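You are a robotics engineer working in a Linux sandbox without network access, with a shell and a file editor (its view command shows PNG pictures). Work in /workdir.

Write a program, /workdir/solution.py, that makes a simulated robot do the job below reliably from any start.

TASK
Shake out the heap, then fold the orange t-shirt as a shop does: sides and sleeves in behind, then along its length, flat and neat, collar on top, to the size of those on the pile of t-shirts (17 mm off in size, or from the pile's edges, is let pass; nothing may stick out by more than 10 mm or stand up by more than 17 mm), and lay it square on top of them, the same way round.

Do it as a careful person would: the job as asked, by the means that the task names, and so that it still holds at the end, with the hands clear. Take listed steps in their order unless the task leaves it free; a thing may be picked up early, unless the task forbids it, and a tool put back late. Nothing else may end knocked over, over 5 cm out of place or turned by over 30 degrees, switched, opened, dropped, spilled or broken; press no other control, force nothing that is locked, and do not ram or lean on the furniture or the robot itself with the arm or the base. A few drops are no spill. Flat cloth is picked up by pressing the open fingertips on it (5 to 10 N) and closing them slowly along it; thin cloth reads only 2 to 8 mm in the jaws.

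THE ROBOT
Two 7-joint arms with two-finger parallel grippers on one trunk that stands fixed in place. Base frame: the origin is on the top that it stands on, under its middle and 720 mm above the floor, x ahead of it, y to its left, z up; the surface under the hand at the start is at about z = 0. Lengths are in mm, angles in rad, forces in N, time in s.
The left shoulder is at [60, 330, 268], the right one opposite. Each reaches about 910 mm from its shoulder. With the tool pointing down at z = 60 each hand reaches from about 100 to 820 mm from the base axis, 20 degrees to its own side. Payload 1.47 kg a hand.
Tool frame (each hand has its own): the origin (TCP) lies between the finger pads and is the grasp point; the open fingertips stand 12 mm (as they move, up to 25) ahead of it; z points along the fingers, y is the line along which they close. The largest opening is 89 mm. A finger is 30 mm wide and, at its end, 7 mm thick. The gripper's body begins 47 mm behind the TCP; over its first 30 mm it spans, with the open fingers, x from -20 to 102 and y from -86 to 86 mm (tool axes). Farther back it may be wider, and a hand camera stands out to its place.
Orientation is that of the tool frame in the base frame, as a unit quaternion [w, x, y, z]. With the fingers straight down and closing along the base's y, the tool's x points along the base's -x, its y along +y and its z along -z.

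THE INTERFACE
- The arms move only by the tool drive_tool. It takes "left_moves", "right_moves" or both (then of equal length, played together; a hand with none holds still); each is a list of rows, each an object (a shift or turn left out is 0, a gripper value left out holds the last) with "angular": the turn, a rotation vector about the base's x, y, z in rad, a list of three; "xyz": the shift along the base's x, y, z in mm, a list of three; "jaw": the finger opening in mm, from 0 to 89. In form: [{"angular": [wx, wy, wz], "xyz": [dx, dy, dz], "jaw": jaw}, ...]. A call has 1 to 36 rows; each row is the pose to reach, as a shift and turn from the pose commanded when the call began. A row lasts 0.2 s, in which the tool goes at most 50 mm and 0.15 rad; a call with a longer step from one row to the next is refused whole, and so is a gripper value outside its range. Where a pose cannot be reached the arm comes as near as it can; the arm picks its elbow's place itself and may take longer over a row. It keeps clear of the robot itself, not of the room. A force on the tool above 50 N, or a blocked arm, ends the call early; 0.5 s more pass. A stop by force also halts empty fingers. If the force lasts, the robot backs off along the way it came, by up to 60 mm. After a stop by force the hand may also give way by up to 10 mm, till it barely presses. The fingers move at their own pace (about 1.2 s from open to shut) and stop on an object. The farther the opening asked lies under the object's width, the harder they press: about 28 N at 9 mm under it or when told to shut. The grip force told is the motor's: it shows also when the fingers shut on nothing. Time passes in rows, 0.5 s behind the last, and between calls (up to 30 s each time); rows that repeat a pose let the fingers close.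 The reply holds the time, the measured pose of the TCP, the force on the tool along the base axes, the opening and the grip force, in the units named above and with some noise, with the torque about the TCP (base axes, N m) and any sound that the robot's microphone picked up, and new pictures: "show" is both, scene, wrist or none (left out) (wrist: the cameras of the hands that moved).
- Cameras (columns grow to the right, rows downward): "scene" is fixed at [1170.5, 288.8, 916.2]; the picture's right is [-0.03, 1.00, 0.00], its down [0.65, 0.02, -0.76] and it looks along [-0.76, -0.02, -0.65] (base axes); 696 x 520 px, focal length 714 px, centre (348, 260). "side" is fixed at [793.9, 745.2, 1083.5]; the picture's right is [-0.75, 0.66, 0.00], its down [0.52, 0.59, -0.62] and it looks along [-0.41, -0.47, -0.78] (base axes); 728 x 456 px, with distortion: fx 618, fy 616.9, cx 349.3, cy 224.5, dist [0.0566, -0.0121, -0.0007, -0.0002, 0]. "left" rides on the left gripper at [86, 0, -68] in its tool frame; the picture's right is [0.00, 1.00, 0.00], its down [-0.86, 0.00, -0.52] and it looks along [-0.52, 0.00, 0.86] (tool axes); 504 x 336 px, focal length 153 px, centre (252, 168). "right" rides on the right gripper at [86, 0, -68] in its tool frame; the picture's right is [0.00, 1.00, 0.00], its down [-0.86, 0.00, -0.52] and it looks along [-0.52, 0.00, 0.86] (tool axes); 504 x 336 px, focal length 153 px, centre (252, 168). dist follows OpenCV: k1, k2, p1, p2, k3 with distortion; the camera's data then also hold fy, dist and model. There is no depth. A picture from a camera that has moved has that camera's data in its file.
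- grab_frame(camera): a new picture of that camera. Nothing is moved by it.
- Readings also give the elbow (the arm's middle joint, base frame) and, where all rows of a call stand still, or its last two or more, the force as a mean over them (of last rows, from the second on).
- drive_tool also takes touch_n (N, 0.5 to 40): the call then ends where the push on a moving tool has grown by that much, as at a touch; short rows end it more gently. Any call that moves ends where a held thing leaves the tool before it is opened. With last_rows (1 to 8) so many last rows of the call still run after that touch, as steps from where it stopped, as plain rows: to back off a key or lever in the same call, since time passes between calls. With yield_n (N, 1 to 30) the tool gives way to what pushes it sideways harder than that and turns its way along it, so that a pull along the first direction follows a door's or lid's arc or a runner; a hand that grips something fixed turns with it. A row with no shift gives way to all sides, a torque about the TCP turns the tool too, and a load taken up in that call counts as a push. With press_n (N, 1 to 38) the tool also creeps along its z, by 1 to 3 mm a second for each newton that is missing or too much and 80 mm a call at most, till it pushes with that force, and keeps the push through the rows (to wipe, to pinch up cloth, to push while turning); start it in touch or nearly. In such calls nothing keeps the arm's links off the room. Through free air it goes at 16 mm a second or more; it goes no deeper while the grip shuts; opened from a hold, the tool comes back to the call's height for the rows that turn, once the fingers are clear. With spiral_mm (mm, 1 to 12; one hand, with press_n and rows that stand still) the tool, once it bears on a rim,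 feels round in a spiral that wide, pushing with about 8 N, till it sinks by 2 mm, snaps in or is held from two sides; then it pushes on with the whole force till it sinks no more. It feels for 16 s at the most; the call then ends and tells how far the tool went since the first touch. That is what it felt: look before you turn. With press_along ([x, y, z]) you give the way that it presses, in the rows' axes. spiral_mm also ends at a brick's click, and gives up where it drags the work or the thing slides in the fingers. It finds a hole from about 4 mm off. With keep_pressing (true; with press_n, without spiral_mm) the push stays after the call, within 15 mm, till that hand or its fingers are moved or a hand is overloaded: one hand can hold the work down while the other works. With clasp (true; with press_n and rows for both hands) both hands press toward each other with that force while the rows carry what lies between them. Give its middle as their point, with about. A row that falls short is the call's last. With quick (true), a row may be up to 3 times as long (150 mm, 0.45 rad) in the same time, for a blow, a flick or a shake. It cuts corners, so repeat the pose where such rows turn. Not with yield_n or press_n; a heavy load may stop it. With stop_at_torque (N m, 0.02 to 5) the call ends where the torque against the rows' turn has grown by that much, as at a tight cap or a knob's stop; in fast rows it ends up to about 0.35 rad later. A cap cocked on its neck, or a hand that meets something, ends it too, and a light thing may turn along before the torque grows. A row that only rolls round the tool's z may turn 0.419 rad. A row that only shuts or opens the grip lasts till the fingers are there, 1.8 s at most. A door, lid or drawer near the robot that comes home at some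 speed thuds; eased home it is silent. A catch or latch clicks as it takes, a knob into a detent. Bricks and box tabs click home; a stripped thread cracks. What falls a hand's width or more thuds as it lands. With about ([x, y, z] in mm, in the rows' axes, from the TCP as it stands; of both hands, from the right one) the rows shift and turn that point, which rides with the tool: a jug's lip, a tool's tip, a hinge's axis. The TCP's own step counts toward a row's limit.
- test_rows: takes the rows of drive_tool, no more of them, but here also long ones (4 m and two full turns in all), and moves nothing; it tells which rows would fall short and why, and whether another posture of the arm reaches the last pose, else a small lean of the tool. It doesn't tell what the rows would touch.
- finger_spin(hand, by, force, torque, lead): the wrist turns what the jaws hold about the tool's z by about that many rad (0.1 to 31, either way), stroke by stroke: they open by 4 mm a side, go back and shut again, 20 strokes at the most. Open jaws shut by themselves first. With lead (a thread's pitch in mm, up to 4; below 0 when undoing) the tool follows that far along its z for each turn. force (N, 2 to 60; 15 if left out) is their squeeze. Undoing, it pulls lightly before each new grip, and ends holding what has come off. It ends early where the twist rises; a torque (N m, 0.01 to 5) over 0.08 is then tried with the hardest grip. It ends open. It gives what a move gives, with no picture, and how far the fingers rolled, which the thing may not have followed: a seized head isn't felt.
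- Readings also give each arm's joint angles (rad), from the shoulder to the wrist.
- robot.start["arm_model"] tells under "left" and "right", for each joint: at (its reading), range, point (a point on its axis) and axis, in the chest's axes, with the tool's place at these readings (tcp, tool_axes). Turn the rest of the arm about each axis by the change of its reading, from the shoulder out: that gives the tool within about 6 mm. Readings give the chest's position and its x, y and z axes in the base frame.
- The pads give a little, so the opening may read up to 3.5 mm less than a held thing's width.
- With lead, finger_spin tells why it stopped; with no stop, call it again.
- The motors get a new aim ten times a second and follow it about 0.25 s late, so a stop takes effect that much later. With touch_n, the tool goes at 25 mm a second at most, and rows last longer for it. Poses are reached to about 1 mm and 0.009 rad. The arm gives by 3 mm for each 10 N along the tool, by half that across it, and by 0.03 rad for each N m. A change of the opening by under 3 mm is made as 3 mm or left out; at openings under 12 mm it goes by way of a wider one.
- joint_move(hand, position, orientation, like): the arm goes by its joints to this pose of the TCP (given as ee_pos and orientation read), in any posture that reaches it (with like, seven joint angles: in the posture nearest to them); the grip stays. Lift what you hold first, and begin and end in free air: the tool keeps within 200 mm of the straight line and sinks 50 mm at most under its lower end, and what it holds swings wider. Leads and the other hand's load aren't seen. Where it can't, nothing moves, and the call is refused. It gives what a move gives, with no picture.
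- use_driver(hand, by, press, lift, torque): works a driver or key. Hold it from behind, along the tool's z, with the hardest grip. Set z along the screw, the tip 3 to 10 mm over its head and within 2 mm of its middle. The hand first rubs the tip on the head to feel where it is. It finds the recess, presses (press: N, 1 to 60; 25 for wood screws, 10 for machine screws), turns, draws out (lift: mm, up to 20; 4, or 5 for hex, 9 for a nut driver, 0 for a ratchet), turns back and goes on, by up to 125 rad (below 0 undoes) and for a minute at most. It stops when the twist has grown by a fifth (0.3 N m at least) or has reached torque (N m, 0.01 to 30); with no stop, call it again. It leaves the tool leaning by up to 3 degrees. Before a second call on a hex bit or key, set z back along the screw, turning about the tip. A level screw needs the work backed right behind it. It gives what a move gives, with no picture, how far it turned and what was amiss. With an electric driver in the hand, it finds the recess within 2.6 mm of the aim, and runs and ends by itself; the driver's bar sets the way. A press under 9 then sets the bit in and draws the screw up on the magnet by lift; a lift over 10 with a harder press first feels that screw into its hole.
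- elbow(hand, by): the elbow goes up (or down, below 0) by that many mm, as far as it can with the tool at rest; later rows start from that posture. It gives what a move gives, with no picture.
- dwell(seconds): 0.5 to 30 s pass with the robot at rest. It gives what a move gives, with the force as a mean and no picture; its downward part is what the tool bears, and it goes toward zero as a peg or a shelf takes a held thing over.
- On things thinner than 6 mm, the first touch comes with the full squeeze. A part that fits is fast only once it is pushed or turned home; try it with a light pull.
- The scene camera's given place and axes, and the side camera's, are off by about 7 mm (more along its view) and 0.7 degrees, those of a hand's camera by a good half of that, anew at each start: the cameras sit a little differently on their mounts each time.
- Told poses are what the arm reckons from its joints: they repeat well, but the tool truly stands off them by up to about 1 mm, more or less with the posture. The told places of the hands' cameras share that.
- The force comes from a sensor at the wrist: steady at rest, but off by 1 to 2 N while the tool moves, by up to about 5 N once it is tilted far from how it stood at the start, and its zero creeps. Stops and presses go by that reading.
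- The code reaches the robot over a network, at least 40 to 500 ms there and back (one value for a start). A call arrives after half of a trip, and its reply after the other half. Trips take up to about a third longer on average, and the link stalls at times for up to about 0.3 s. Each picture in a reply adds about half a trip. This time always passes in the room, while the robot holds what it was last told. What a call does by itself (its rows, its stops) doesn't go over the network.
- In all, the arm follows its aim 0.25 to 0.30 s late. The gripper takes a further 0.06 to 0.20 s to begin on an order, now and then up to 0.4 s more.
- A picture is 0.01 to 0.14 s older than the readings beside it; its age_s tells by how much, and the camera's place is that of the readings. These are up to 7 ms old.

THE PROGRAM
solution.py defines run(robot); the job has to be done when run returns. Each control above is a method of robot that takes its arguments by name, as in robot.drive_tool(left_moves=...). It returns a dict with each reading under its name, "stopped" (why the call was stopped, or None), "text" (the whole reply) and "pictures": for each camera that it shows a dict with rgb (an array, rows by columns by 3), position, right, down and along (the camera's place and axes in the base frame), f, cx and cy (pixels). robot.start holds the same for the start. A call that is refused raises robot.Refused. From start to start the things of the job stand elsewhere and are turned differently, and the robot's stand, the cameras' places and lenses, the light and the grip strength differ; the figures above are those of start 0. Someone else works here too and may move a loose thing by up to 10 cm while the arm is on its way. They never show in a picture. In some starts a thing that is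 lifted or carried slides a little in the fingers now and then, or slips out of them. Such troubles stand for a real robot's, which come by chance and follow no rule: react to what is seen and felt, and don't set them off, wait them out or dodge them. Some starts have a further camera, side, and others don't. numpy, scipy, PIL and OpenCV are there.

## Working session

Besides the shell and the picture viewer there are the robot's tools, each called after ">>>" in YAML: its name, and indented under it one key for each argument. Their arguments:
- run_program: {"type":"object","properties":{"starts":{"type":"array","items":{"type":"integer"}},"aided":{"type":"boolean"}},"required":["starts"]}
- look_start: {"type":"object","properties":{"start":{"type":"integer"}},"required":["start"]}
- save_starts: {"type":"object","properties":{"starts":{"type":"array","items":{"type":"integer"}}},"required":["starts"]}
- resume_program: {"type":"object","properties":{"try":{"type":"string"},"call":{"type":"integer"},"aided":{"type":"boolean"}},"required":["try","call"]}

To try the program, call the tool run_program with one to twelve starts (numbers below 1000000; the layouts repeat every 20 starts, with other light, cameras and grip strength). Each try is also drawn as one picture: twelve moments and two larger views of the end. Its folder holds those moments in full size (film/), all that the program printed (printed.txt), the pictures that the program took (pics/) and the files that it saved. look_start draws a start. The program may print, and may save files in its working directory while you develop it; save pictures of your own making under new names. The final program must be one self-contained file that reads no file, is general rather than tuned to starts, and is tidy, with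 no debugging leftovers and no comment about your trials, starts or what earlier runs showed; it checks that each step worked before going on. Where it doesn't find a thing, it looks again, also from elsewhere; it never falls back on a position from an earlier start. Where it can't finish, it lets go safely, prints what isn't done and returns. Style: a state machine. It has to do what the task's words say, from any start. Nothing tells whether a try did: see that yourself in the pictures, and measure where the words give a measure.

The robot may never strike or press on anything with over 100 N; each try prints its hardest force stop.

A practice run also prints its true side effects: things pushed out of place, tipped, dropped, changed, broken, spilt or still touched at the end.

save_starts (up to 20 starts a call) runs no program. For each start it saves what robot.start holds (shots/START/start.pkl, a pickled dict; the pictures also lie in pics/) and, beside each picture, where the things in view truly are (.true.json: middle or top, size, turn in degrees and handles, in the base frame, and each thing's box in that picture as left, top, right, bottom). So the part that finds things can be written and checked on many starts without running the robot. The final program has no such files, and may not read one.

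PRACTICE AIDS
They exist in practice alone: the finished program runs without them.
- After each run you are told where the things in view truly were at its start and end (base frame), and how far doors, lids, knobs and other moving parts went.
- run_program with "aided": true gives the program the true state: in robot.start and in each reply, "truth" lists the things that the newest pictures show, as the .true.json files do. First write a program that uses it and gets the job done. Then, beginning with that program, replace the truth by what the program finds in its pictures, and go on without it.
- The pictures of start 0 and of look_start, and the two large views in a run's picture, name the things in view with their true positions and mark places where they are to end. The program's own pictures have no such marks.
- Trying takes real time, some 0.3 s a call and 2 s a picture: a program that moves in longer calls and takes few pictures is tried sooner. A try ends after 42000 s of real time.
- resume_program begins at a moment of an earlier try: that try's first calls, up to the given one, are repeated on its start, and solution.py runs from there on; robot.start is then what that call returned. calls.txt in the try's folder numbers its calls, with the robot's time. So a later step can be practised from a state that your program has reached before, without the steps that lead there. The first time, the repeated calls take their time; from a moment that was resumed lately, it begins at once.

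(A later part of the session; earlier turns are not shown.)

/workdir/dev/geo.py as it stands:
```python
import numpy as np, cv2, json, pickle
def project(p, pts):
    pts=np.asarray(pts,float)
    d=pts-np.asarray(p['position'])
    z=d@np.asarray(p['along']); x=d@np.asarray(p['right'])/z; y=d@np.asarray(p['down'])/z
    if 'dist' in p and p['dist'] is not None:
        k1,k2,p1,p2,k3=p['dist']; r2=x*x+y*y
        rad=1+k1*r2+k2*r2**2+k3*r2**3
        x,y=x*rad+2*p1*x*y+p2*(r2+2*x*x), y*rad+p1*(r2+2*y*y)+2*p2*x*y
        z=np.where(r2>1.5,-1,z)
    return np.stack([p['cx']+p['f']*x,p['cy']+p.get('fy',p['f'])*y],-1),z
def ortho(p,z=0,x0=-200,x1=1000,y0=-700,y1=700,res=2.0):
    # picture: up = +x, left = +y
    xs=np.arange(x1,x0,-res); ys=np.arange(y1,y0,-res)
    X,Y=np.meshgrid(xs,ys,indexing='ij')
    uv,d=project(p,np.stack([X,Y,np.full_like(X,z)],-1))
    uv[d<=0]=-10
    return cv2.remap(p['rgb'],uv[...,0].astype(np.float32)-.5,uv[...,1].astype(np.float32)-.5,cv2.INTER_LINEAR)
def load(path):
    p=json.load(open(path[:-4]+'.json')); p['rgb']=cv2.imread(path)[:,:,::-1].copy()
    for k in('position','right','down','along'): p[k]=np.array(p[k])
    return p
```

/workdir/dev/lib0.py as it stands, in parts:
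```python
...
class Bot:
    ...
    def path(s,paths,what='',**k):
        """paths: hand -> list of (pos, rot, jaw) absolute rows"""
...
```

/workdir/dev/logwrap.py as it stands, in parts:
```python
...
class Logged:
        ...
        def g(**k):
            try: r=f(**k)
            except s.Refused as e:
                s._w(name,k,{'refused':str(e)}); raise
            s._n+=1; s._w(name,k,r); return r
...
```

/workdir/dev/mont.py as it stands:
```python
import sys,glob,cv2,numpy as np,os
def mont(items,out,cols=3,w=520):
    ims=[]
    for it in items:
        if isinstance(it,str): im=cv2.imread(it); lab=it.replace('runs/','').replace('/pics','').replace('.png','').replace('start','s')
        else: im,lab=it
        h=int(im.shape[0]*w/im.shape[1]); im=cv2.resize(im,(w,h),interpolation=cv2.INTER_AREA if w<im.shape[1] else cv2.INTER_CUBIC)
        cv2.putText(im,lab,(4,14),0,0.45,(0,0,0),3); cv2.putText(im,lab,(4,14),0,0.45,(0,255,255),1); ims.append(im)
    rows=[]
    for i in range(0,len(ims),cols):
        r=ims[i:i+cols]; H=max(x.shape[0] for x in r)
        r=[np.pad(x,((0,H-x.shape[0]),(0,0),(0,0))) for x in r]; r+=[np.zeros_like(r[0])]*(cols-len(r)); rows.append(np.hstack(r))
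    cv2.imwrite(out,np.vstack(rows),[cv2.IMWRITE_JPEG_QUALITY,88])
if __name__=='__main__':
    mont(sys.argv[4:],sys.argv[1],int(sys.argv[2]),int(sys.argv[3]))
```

```bash
cd /workdir; ls runs/005_start2 runs/005_start2/pics runs/005_start2/film; python3 dev/mont.py view/a.jpg 2 700 start0/pics/000_scene.png start0/pics/000_side.png shots/1/pics/000_scene.png shots/1/pics/000_side.png
```

```text
runs/005_start2:
calls.txt
film
film.png
pics
printed.txt
solution.py

runs/005_start2/film:
00_0s.png
01_6s.png
02_18s.png
03_18s.png
04_31s.png
05_37s.png
06_42s.png
07_50s.png
08_56s.png
09_56s.png
10_56s.png
11_57s.png

runs/005_start2/pics:
000_left.json
000_left.png
000_right.json
000_right.png
000_scene.json
000_scene.png
000_side.json
000_side.png
003_left.json
003_left.png
004_right.json
004_right.png
010_left.json
010_left.png
015_left.json
015_left.png
018_left.json
018_left.png
019_side.json
019_side.png
022_left.json
022_left.png
023_right.json
023_right.png
024_scene.json
024_scene.png
025_side.json
025_side.png
026_left.json
026_left.png
033_left.json
033_left.png
034_right.json
034_right.png
035_scene.json
035_scene.png
036_side.json
036_side.png
```

View /workdir/view/a.jpg

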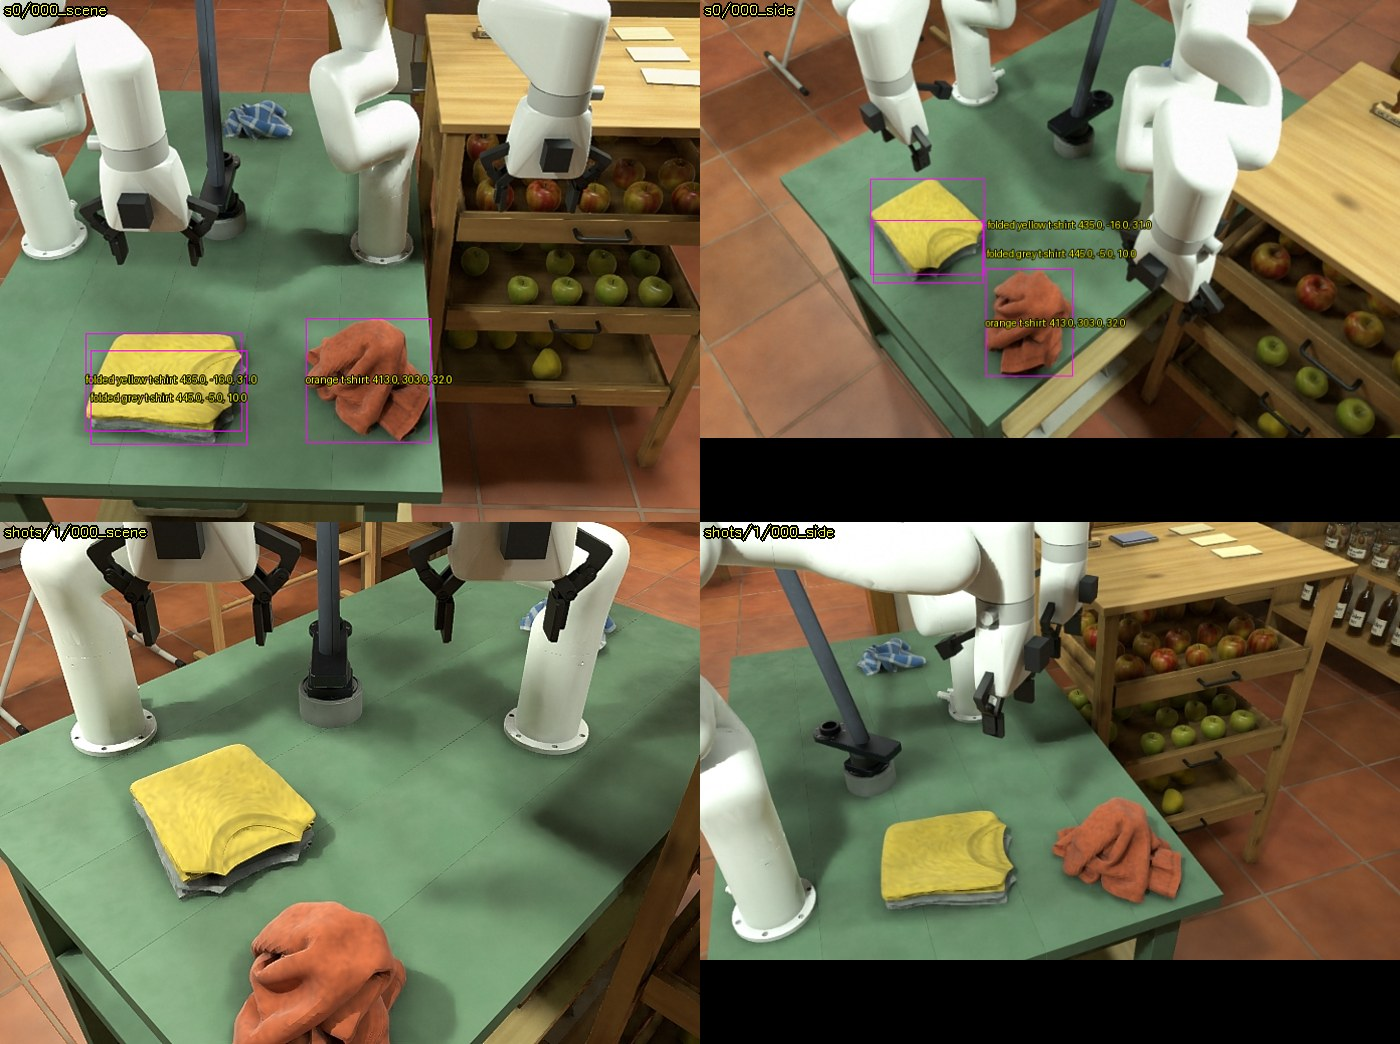

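View /workdir/view/top.jpg

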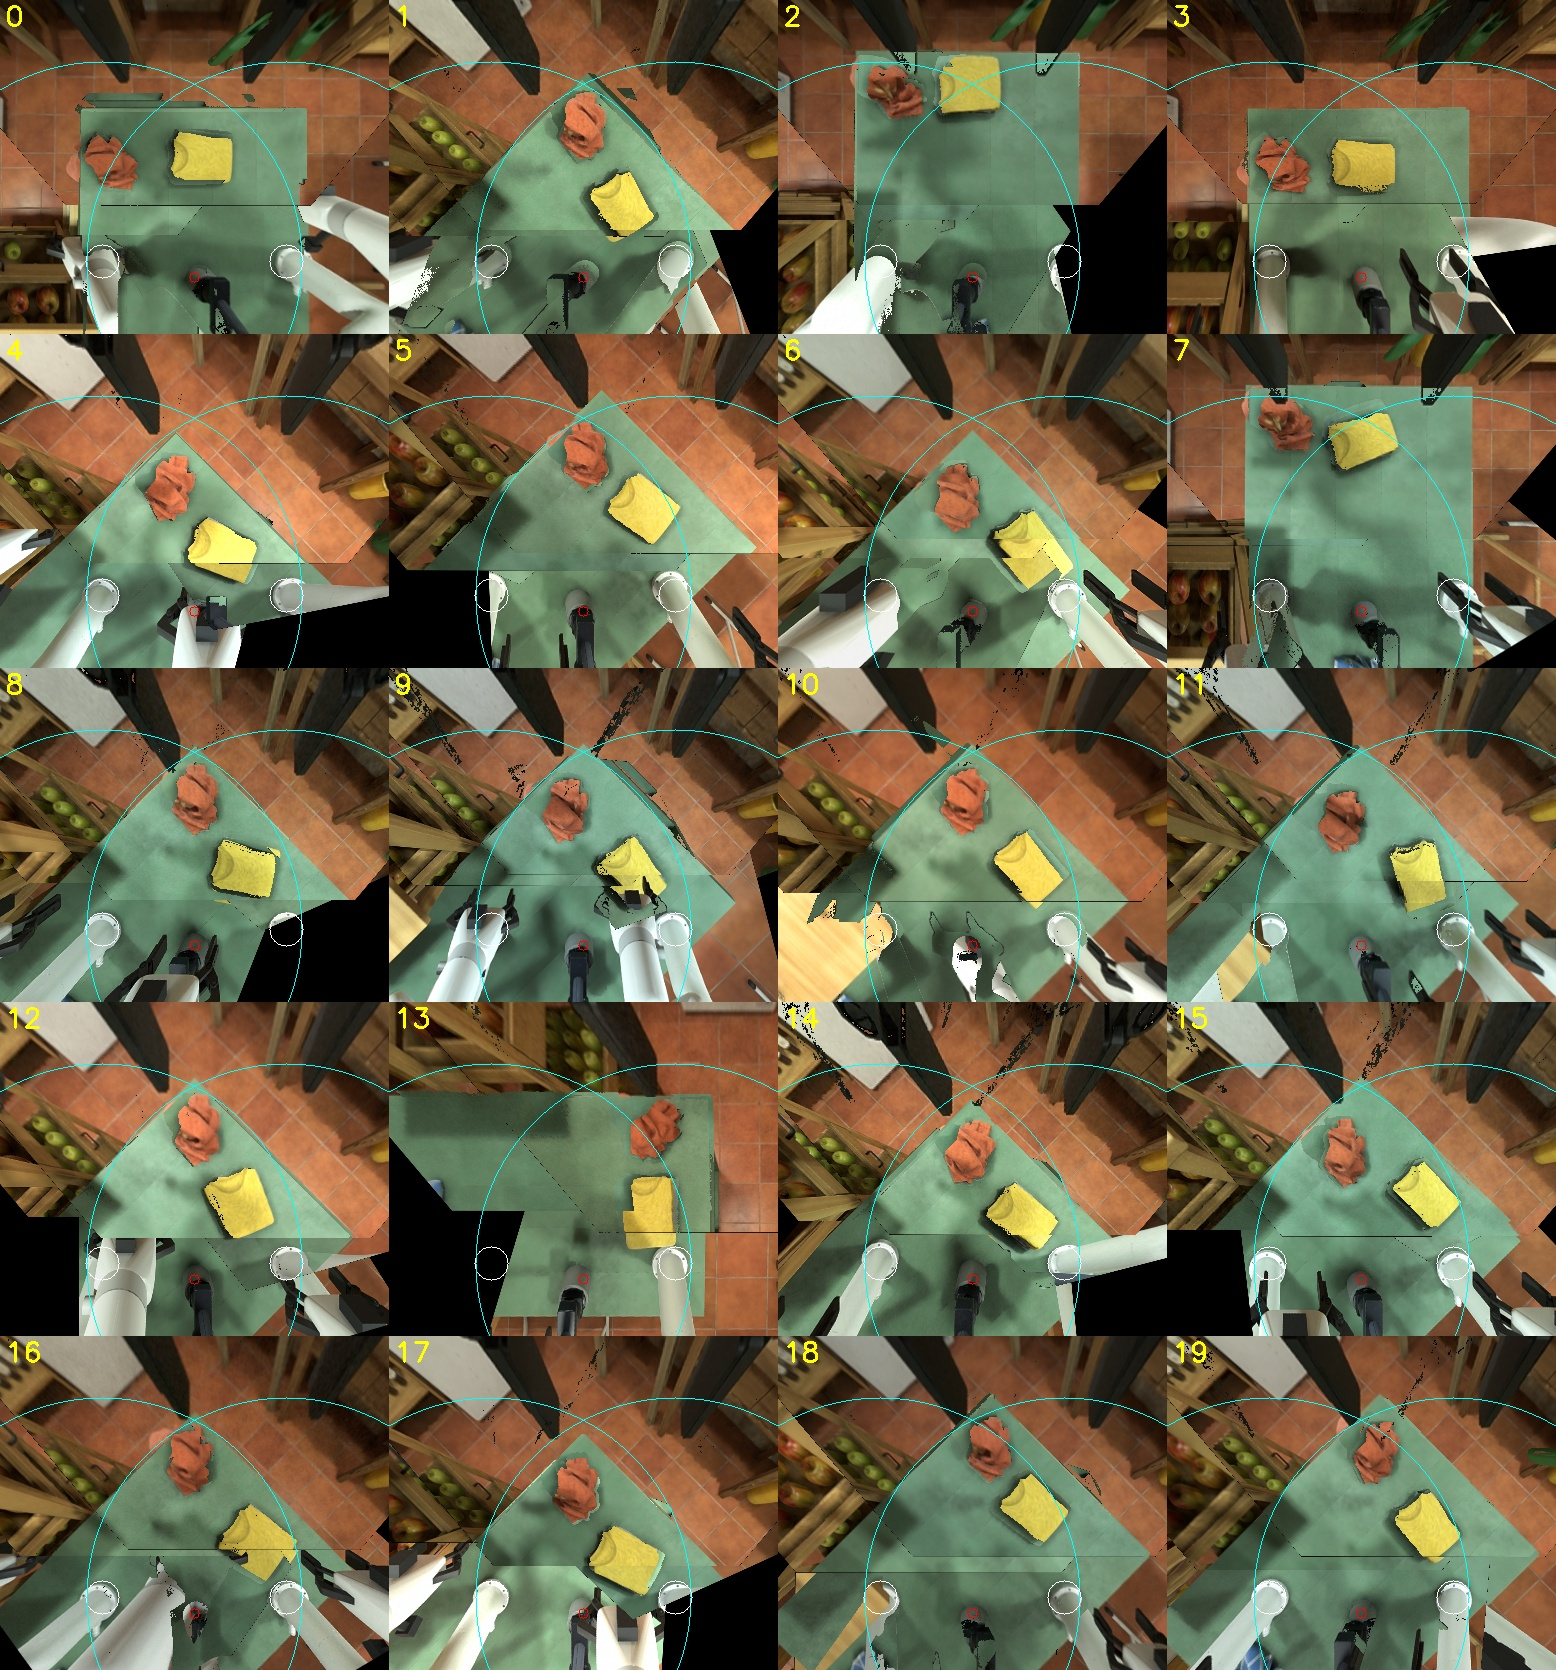

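```bash
cd /workdir; cat > /tmp/v.py <<'E'
import sys; sys.path.insert(0,'dev')
from geo import *; from mont import *
it=[]
for s in (2,22,27,1,10,8):
    fs=sorted(glob.glob(f'runs/005_start{s}/pics/*_left.png'))
    p=load(fs[-1]); it.append((ortho(p,0,-50,800,-450,450,1.6)[:,:,::-1].copy(),f'{s} {fs[-1][-12:]}'))
mont(it,'view/a.jpg',3,520)
it=[]
for s in (2,22,27,1,10,8):
    fs=sorted(glob.glob(f'runs/005_start{s}/pics/*_scene.png'))
    it.append(fs[-2])
mont(it,'view/b.jpg',3,520)
E
python3 /tmp/v.py
```

```text
(no output)
```

View /workdir/view/a.jpg

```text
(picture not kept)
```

View /workdir/view/b.jpg

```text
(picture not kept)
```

```bash
cd /workdir; cat runs/005_start2/printed.txt | head -60; cat runs/005_start2/calls.txt | cut -c1-150 | head -50; python3 - <<'E'
import pickle
d=pickle.load(open('/workdir/shots/2/start.pkl','rb'))
print(d.keys()); print(d['arm_model']['left'])
E
```

```text
cwd /workdir/runs/005_start2
[1 t=5.6 real=23] go stop=None l:[701, 366, 280] w88.8 F[-0.2, -0.1, 0.1] q[-0.2, 0.7, 0.4, 1.0, -0.2, 1.5, 0.0] r:[507, 10, 280] w88.8 F[0.3, -0.1, -0.4] q[0.6, 0.3, 0.1, 1.5, -0.0, 1.3, 0.2]
[2] snap left [([[683.0, 196.0, 1.0], [656.0, 264.0, 1.0], [741.0, 345.0, 1.0], [598.0, 199.0, 1.0]], [658.0, 359.0, 5.0], 0.21, 111.0)]
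[3] snap right [([[683.0, 196.0, 1.0], [656.0, 264.0, 1.0], [741.0, 345.0, 1.0], [598.0, 199.0, 1.0]], [658.0, 359.0, 5.0], 0.21, 111.0)]
[4 t=8.3 real=36] go stop=None l:[723, 388, 295] w88.8 F[-0.1, -0.3, 0.1] q[-0.1, 1.0, 0.4, 0.3, -0.3, 1.8, -0.7] r:[575, 138, 185] w88.8 F[0.0, 0.2, -0.1] q[0.7, 0.6, 0.1, 1.4, -0.1, 0.9, 0.0]
[5 t=10.2 real=67] go stop=None l:[723, 388, 295] w88.8 F[-0.2, -0.3, -0.2] q[-0.1, 1.0, 0.4, 0.3, -0.3, 1.8, -0.7] r:[602, 205, 34] w35.5 F[0.5, 0.6, -0.5] q[0.7, 1.1, 0.1, 1.0, -0.1, 0.7, 0.1]
[6 t=18.4 real=583] pinch stop=None l:[723, 388, 295] w88.8 F[0.0, -0.4, 0.0] q[-0.1, 1.0, 0.4, 0.3, -0.3, 1.8, -0.7] r:[607, 208, 32] w5.9 F[1.0, -0.2, 6.6] q[0.7, 1.1, 0.1, 1.0, -0.1, 0.7, 0.1]
right joints allow a turn about the tool's z of: [3.316, -3.316]
[7 t=20.9 real=695] go stop=None l:[730, 336, 170] w88.8 F[0.0, -0.1, 0.1] q[-0.2, 0.8, 0.4, 1.1, -0.3, 1.3, -0.5] r:[544, 89, 153] w4.4 F[0.2, 1.1, -0.4] q[0.6, 0.4, 0.2, 1.8, -0.1, 0.6, -0.0]
[8] snap left [([[704.0, 183.0, 2.0], [635.0, 206.0, 1.0], [630.0, 321.0, 1.0], [539.0, 85.0, 129.0]], [570.0, 205.0, 2.0], 0.23, 141.0)]
[9 t=22.9 real=781] go stop=None l:[627, 307, 32] w35.5 F[-0.1, -0.3, 0.0] q[-0.4, 0.6, 0.5, 1.8, -0.4, 0.8, -0.6] r:[544, 89, 152] w4.4 F[0.2, 0.3, -0.9] q[0.6, 0.5, 0.2, 1.8, -0.1, 0.6, -0.0]
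[10 t=31.0 real=1126] pinch stop=None l:[628, 306, 28] w5.9 F[-0.5, -2.0, 6.6] q[-0.4, 0.7, 0.5, 1.8, -0.4, 0.8, -0.6] r:[544, 89, 152] w4.4 F[0.4, 0.3, -0.7] q[0.6, 0.5, 0.2, 1.8, -0.1, 0.6, -0.0]
left joints allow a turn about the tool's z of: [2.793, -4.363]
[11 t=35.0 real=1296] go stop=None l:[348, 171, 535] w3.3 F[-0.1, -0.5, -0.4] q[-0.5, -0.7, 0.5, 1.7, 0.3, 1.8, 0.1] r:[350, -170, 540] w4.1 F[0.1, 0.7, -0.2] q[0.4, -0.5, 0.1, 1.6, -0.1, 1.7, 0.5]
[12] snap left [([[340.0, -194.0, 242.0], [355.0, 106.0, 228.0], [345.0, 173.0, 508.0], [342.0, -170.0, 517.0]], [377.0, -7.0, 411.0], 0.16, 531.0)]
[13 t=37.3 real=1378] go stop=stopped in row 7 (right hand): the force on the tool changed by as much as was asked; the commanded pose now lies on the row's line, as far along as the tool got l:[348, 192, 536] w3.3 F[0.1, -2.6, -0.7] q[-0.5, -0.7, 0.5, 1.7, 0.3, 1.8, 0.0] r:[349, -191, 540] w4.1 F[0.2, 2.6, -0.5] q[0.4, -0.5, 0.1, 1.7, -0.1, 1.7, 0.5]
[14] snap left [([[365.0, -178.0, 242.0], [396.0, 116.0, 247.0], [345.0, 193.0, 508.0], [342.0, -191.0, 516.0]], [375.0, -12.0, 427.0], 0.14, 532.0)]
[15] snap side [([[365.0, -178.0, 242.0], [394.0, 116.0, 247.0], [345.0, 193.0, 508.0], [342.0, -191.0, 516.0]], [375.0, -12.0, 427.0], 0.14, 532.0)]
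[16 t=38.9 real=1434] go stop=None l:[350, 182, 539] w3.3 F[-0.4, -1.0, -0.7] q[-0.5, -0.7, 0.5, 1.7, 0.3, 1.8, 0.1] r:[351, -183, 540] w4.1 F[0.2, 1.0, -0.5] q[0.4, -0.5, 0.1, 1.7, -0.1, 1.7, 0.5]
[17 t=41.7 real=1534] shake stop=None l:[350, 182, 540] w3.3 F[-0.2, -0.7, -0.8] q[-0.5, -0.7, 0.5, 1.7, 0.3, 1.8, 0.1] r:[351, -182, 539] w4.1 F[-0.2, 1.5, -0.4] q[0.4, -0.5, 0.1, 1.7, -0.1, 1.7, 0.5]
[18] snap left [([[361.0, -185.0, 239.0], [397.0, 114.0, 235.0], [346.0, 184.0, 512.0], [344.0, -182.0, 516.0]], [375.0, -10.0, 417.0], 0.14, 536.0)]
[19] snap right [([[363.0, -186.0, 239.0], [398.0, 114.0, 235.0], [346.0, 184.0, 512.0], [344.0, -182.0, 516.0]], [376.0, -10.0, 417.0], 0.13, 536.0)]
[20] snap scene [([[362.0, -186.0, 239.0], [397.0, 114.0, 235.0], [346.0, 184.0, 512.0], [344.0, -182.0, 516.0]], [376.0, -10.0, 417.0], 0.13, 536.0)]
[21] snap side [([[362.0, -186.0, 239.0], [398.0, 114.0, 235.0], [346.0, 184.0, 512.0], [344.0, -182.0, 516.0]], [376.0, -10.0, 417.0], 0.13, 536.0)]
[22] snap left [([[362.0, -186.0, 239.0], [397.0, 114.0, 235.0], [346.0, 184.0, 512.0], [344.0, -182.0, 516.0]], [376.0, -10.0, 417.0], 0.13, 536.0)]
[23 t=46.3 real=1697] go stop=None l:[530, 181, 325] w3.3 F[-0.1, -1.1, -0.5] q[-0.7, -0.1, 1.0, 1.9, 0.1, 1.2, 0.3] r:[530, -182, 328] w4.1 F[0.6, 1.2, -0.1] q[0.3, -0.1, -0.0, 1.9, -0.0, 1.2, 0.3]
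[24 t=50.0 real=1810] go stop=None l:[225, 182, 40] w3.3 F[0.0, -0.7, -0.2] q[0.3, -0.5, 0.6, 3.1, 0.6, 0.5, 0.4] r:[225, -181, 41] w4.1 F[1.4, 0.5, 1.9] q[0.6, -0.5, 0.2, 3.1, 0.2, 0.5, 0.6]
[25 t=52.6 real=1874] jaw stop=None l:[225, 182, 40] w40.3 F[0.1, 0.1, 0.0] q[0.3, -0.5, 0.6, 3.1, 0.6, 0.5, 0.4] r:[225, -181, 39] w40.0 F[0.1, -0.1, 0.6] q[0.6, -0.4, 0.2, 3.1, 0.2, 0.5, 0.6]
[26 t=55.7 real=1902] go stop=None l:[420, 130, 450] w40.3 F[-0.1, -0.1, -0.4] q[0.0, -0.2, 0.4, 1.6, 0.1, 1.7, 0.5] r:[420, -130, 450] w40.0 F[0.4, 0.1, -0.6] q[0.5, -0.1, 0.0, 1.5, 0.0, 1.7, 0.5]
[27] snap left [([[484.0, -217.0, 2.0], [521.0, 89.0, 13.0], [214.0, 187.0, 7.0], [197.0, -182.0, 14.0]], [329.0, -23.0, 9.0], 0.66, 35.0)]
[28] snap right [([[484.0, -217.0, 2.0], [521.0, 89.0, 13.0], [214.0, 187.0, 7.0], [197.0, -182.0, 14.0]], [329.0, -23.0, 9.0], 0.66, 35.0)]
[29] snap scene [([[484.0, -217.0, 2.0], [521.0, 89.0, 13.0], [214.0, 187.0, 7.0], [197.0, -182.0, 14.0]], [329.0, -23.0, 9.0], 0.66, 35.0)]
[30] snap side [([[484.0, -217.0, 2.0], [521.0, 89.0, 13.0], [214.0, 187.0, 7.0], [197.0, -182.0, 14.0]], [329.0, -23.0, 9.0], 0.66, 35.0)]
1 5.6 s drive_tool
2 5.8 s grab_frame
3 6.1 s grab_frame
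4 8.3 s drive_tool
5 10.2 s drive_tool
6 18.4 s drive_tool
7 20.9 s drive_tool
8 21.1 s grab_frame
9 22.9 s drive_tool
10 31.0 s drive_tool
11 35.0 s drive_tool
12 35.1 s grab_frame
13 37.3 s drive_tool
14 37.5 s grab_frame
15 37.8 s grab_frame
16 38.9 s drive_tool
17 41.7 s drive_tool
18 41.9 s grab_frame
19 42.2 s grab_frame
20 42.5 s grab_frame
21 42.8 s grab_frame
22 43.1 s grab_frame
23 46.3 s drive_tool
24 50.0 s drive_tool
25 52.6 s drive_tool
26 55.7 s drive_tool
27 55.9 s grab_frame
28 56.2 s grab_frame
29 56.5 s grab_frame
30 56.8 s grab_frame
dict_keys(['stopped', 'text', 't', 'left_ee_pos', 'left_orientation', 'left_wrist_force', 'left_torque', 'left_width', 'left_gripper_force', 'left_joint angles', 'left_elbow', 'right_ee_pos', 'right_orientation', 'right_wrist_force', 'right_torque', 'right_width', 'right_gripper_force', 'right_joint angles', 'right_elbow', 'chest position', 'chest axes', 'pictures', 'arm_model'])
{'at': [-0.55973, -0.33126, 0.1398, 2.09265, 0.04608, 1.37654, 2.70561], 'range': [[-3.05433, 3.05433], [-2.02458, 2.05949], [-3.05433, 3.05433], [-0.05236, 3.15905], [-3.05433, 3.05433], [-1.65806, 3.10669], [-3.05433, 3.05433]], 'point': [[60.0, 330.0, 0.0], [60.0, 330.0, 0.0], [-20.7, 279.4, 277.1], [24.8, 299.3, 294.0], [344.4, 444.4, 304.2], [344.4, 444.4, 304.2], [413.4, 476.5, 207.2]], 'axis': [[0.0, 0.0, -1.0], [-0.5309, 0.8474, 0.0], [0.2756, 0.1727, -0.9456], [-0.414, 0.9091, 0.0453], [-0.8895, -0.4146, 0.1922], [-0.4225, 0.9064, 0.0001], [-0.0007, -0.0004, 1.0]], 'slides': [False, False, False, False, False, False, False], 'tcp': [413.5, 476.6, 57.4], 'tool_axes': [[-1.0, -0.0002, -0.0007], [-0.0002, 1.0, 0.0004], [0.0007, 0.0004, -1.0]]}
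```

```bash
cd /workdir; cat > /tmp/l.py <<'E'
import json,glob,numpy as np
for s in range(20):
    th={}
    for f in glob.glob(f'shots/{s}/pics/*.true.json'):
        for t in json.load(open(f))['things']:
            th[(t['name'],tuple(t.get('size',[])),round(t['centre'][2]) if 'centre' in t else 0)]=t
    o=[(t['name'][:14],t.get('centre',t.get('top')),t.get('yaw')) for t in th.values() if not any(k in t['name'] for k in('apple','pear','orange'))]
    print(s,str(o).replace('.0','')[:420])
E
python3 /tmp/l.py
```

```text
0 [('folded yellow ', [435, -16, 31], -2), ('folded grey t-', [445, -5, 10], -5)]
1 [('folded yellow ', [268, -135, 31], -57), ('folded grey t-', [282, -138, 10], -59)]
2 [('folded yellow ', [664, 16, 31], 2), ('folded grey t-', [670, 26, 10], -1)]
3 [('folded yellow ', [405, 4, 31], 0), ('folded grey t-', [414, 14, 10], -2)]
4 [('folded yellow ', [220, -87, 31], -24), ('folded grey t-', [231, -79, 10], -26)]
5 [('folded yellow ', [368, -212, 31], -37), ('folded grey t-', [378, -204, 10], -39)]
6 [('folded yellow ', [244, -190, 31], -53), ('folded grey t-', [261, -194, 10], -55)]
7 [('folded yellow ', [612, 12, 31], 20), ('folded grey t-', [614, 25, 10], 18)]
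8 [('folded yellow ', [276, -172, 31], -12), ('folded grey t-', [287, -167, 10], -15)]
9 [('folded yellow ', [270, -174, 31], -50), ('folded grey t-', [286, -177, 10], -53)]
10 [('folded yellow ', [287, -195, 31], -47), ('folded grey t-', [302, -196, 10], -50)]
11 [('folded yellow ', [269, -192, 31], -74), ('folded grey t-', [277, -194, 10], -76)]
12 [('folded yellow ', [278, -159, 31], -68), ('folded grey t-', [285, -160, 10], -71)]
13 [('folded yellow ', [268, -253, 31], -87), ('folded grey t-', [281, -259, 10], -89)]
14 [('folded yellow ', [225, -164, 31], -39), ('folded grey t-', [237, -157, 10], -42)]
15 [('folded yellow ', [302, -214, 31], -45), ('folded grey t-', [315, -213, 10], -47)]
16 [('folded yellow ', [265, -213, 31], -35), ('folded grey t-', [274, -203, 10], -38)]
17 [('folded yellow ', [200, -139, 31], -28), ('folded grey t-', [210, -129, 10], -31)]
18 [('folded yellow ', [382, -213, 31], -40), ('folded grey t-', [394, -206, 10], -42)]
19 [('folded yellow ', [318, -224, 31], -51), ('folded grey t-', [334, -228, 10], -53)]
```

```bash
cd /workdir; cat > dev/layouts.py <<'E'
import sys; sys.path.insert(0,'dev')
from geo import *; import glob
from scipy.optimize import minimize
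res=4.
xs=np.arange(1000,-200,-res); ys=np.arange(700,-700,-res); X,Y=np.meshgrid(xs,ys,indexing='ij')
out={}
for s in range(20):
    d=pickle.load(open(f'shots/{s}/start.pkl','rb')); G=np.zeros(X.shape); F=np.zeros(X.shape)
    for c,p in d['pictures'].items():
        o=ortho(p,0,res=res).astype(float); r,g,b=o[...,0],o[...,1],o[...,2]
        w=2 if c in('left','right') else 1
        G+=w*((g>r*1.12)&(g>b*1.02)&(g>25)); F+=w*((r>g*1.15)&(r>25))
    th={t['name']:t for f in glob.glob(f'shots/{s}/pics/*.true.json') for t in json.load(open(f))['things']}
    h=th['orange t-shirt']['centre']
    F[np.hypot(X-h[0],Y-h[1])<150]=0
    S=G-F; best=None
    def cost(v):
        c,sn=np.cos(v[2]),np.sin(v[2]); u=(X-v[0])*c+(Y-v[1])*sn; w=-(X-v[0])*sn+(Y-v[1])*c
        m=np.clip(np.minimum(np.minimum(-u,-w),w+800)/8+.5,0,1)
        return -(m*S).sum()
    a0={0:0,3:0,2:0,7:0,13:-np.pi/2}.get(s,-np.pi/4); c,sn=np.cos(a0),np.sin(a0)
    v0=[h[0]+c*170-sn*110,h[1]+sn*170+c*110,a0]
    r=minimize(cost,v0,method='Nelder-Mead',options=dict(initial_simplex=np.array(v0)+np.vstack([np.zeros(3),np.diag([30,30,.05])]),xatol=.01,fatol=1))
    y=th['folded yellow t-shirt']; g=th['folded grey t-shirt']
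    out[s]=dict(corner=np.round(r.x[:2]).tolist(),ang=round(float(r.x[2]),4),pile=y['centre'][:2],pyaw=y['yaw'],grey=g['centre'][:2],gyaw=g['yaw'],heap=h[:2],own=th['orange t-shirt']['own_corners'],neck=th['orange t-shirt']['neck'])
    v=r.x; c,sn=np.cos(v[2]),np.sin(v[2]); T=lambda p:(round((p[0]-v[0])*c+(p[1]-v[1])*sn),round(-(p[0]-v[0])*sn+(p[1]-v[1])*c))
    print(s,out[s]['corner'],round(np.degrees(v[2]),1),'pile',T(y['centre']),round(y['yaw']-np.degrees(v[2])),'heap',T(h),'L',T((60,330)),'R',T((60,-330)),'post',T((0,0)),[(k[:10],T(t['centre'])) for k,t in th.items() if 'towel' in k or 'stamp' in k])
json.dump(out,open('dev/layouts.json','w'))
E
python3 dev/layouts.py
```

```text
0 [607.0, 417.0] 0.5 pile (-177, -431) -3 heap (-196, -112) L (-548, -81) R (-555, -741) post (-611, -411) []
1 [725.0, -1.0] -45.6 pile (-224, -420) -11 heap (-136, -135) L (-702, -244) R (-231, -705) post (-508, -517) []
2 [819.0, 416.0] -0.6 pile (-150, -401) 3 heap (-159, -146) L (-758, -94) R (-751, -754) post (-814, -425) []
3 [608.0, 412.0] 0.0 pile (-203, -408) 0 heap (-208, -126) L (-548, -82) R (-548, -742) post (-608, -412) []
4 [650.0, 69.0] -45.3 pile (-192, -415) 21 heap (-163, -130) L (-601, -235) R (-131, -700) post (-408, -510) []
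5 [795.0, -64.0] -45.4 pile (-195, -407) 8 heap (-212, -137) L (-797, -246) R (-327, -709) post (-604, -520) []
6 [648.0, 3.0] -45.0 pile (-150, -422) -8 heap (-206, -127) L (-647, -184) R (-181, -651) post (-457, -460) []
7 [812.0, 408.0] 0.0 pile (-200, -396) 20 heap (-144, -135) L (-752, -78) R (-752, -738) post (-812, -408) []
8 [720.0, -2.0] -45.0 pile (-194, -434) 33 heap (-144, -141) L (-702, -232) R (-235, -699) post (-511, -508) []
9 [728.0, 1.0] -45.4 pile (-197, -449) -5 heap (-215, -129) L (-703, -244) R (-234, -708) post (-511, -519) []
10 [726.0, 5.0] -45.0 pile (-170, -451) -2 heap (-165, -132) L (-701, -240) R (-235, -707) post (-511, -516) []
11 [723.0, 3.0] -45.2 pile (-182, -459) -29 heap (-242, -144) L (-699, -240) R (-231, -705) post (-508, -515) []
12 [724.0, 2.0] -45.0 pile (-202, -429) -23 heap (-132, -148) L (-702, -237) R (-235, -704) post (-511, -513) []
13 [664.0, -465.0] -90.2 pile (-210, -397) 3 heap (-209, -133) L (-792, -607) R (-132, -604) post (-462, -666) []
14 [650.0, -0.0] -45.4 pile (-182, -418) 6 heap (-143, -127) L (-650, -188) R (-180, -652) post (-457, -462) []
15 [726.0, -0.0] -45.0 pile (-149, -451) 0 heap (-245, -153) L (-705, -238) R (-238, -705) post (-514, -514) []
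16 [728.0, 2.0] -45.0 pile (-175, -479) 10 heap (-143, -119) L (-704, -240) R (-237, -707) post (-513, -516) []
17 [652.0, 2.0] -45.0 pile (-220, -420) 17 heap (-166, -125) L (-651, -187) R (-184, -654) post (-460, -463) []
18 [794.0, -64.0] -45.0 pile (-186, -396) 5 heap (-144, -138) L (-798, -240) R (-331, -707) post (-607, -516) []
19 [792.0, -66.0] -45.0 pile (-224, -447) -6 heap (-162, -136) L (-798, -237) R (-331, -704) post (-607, -513) []
```

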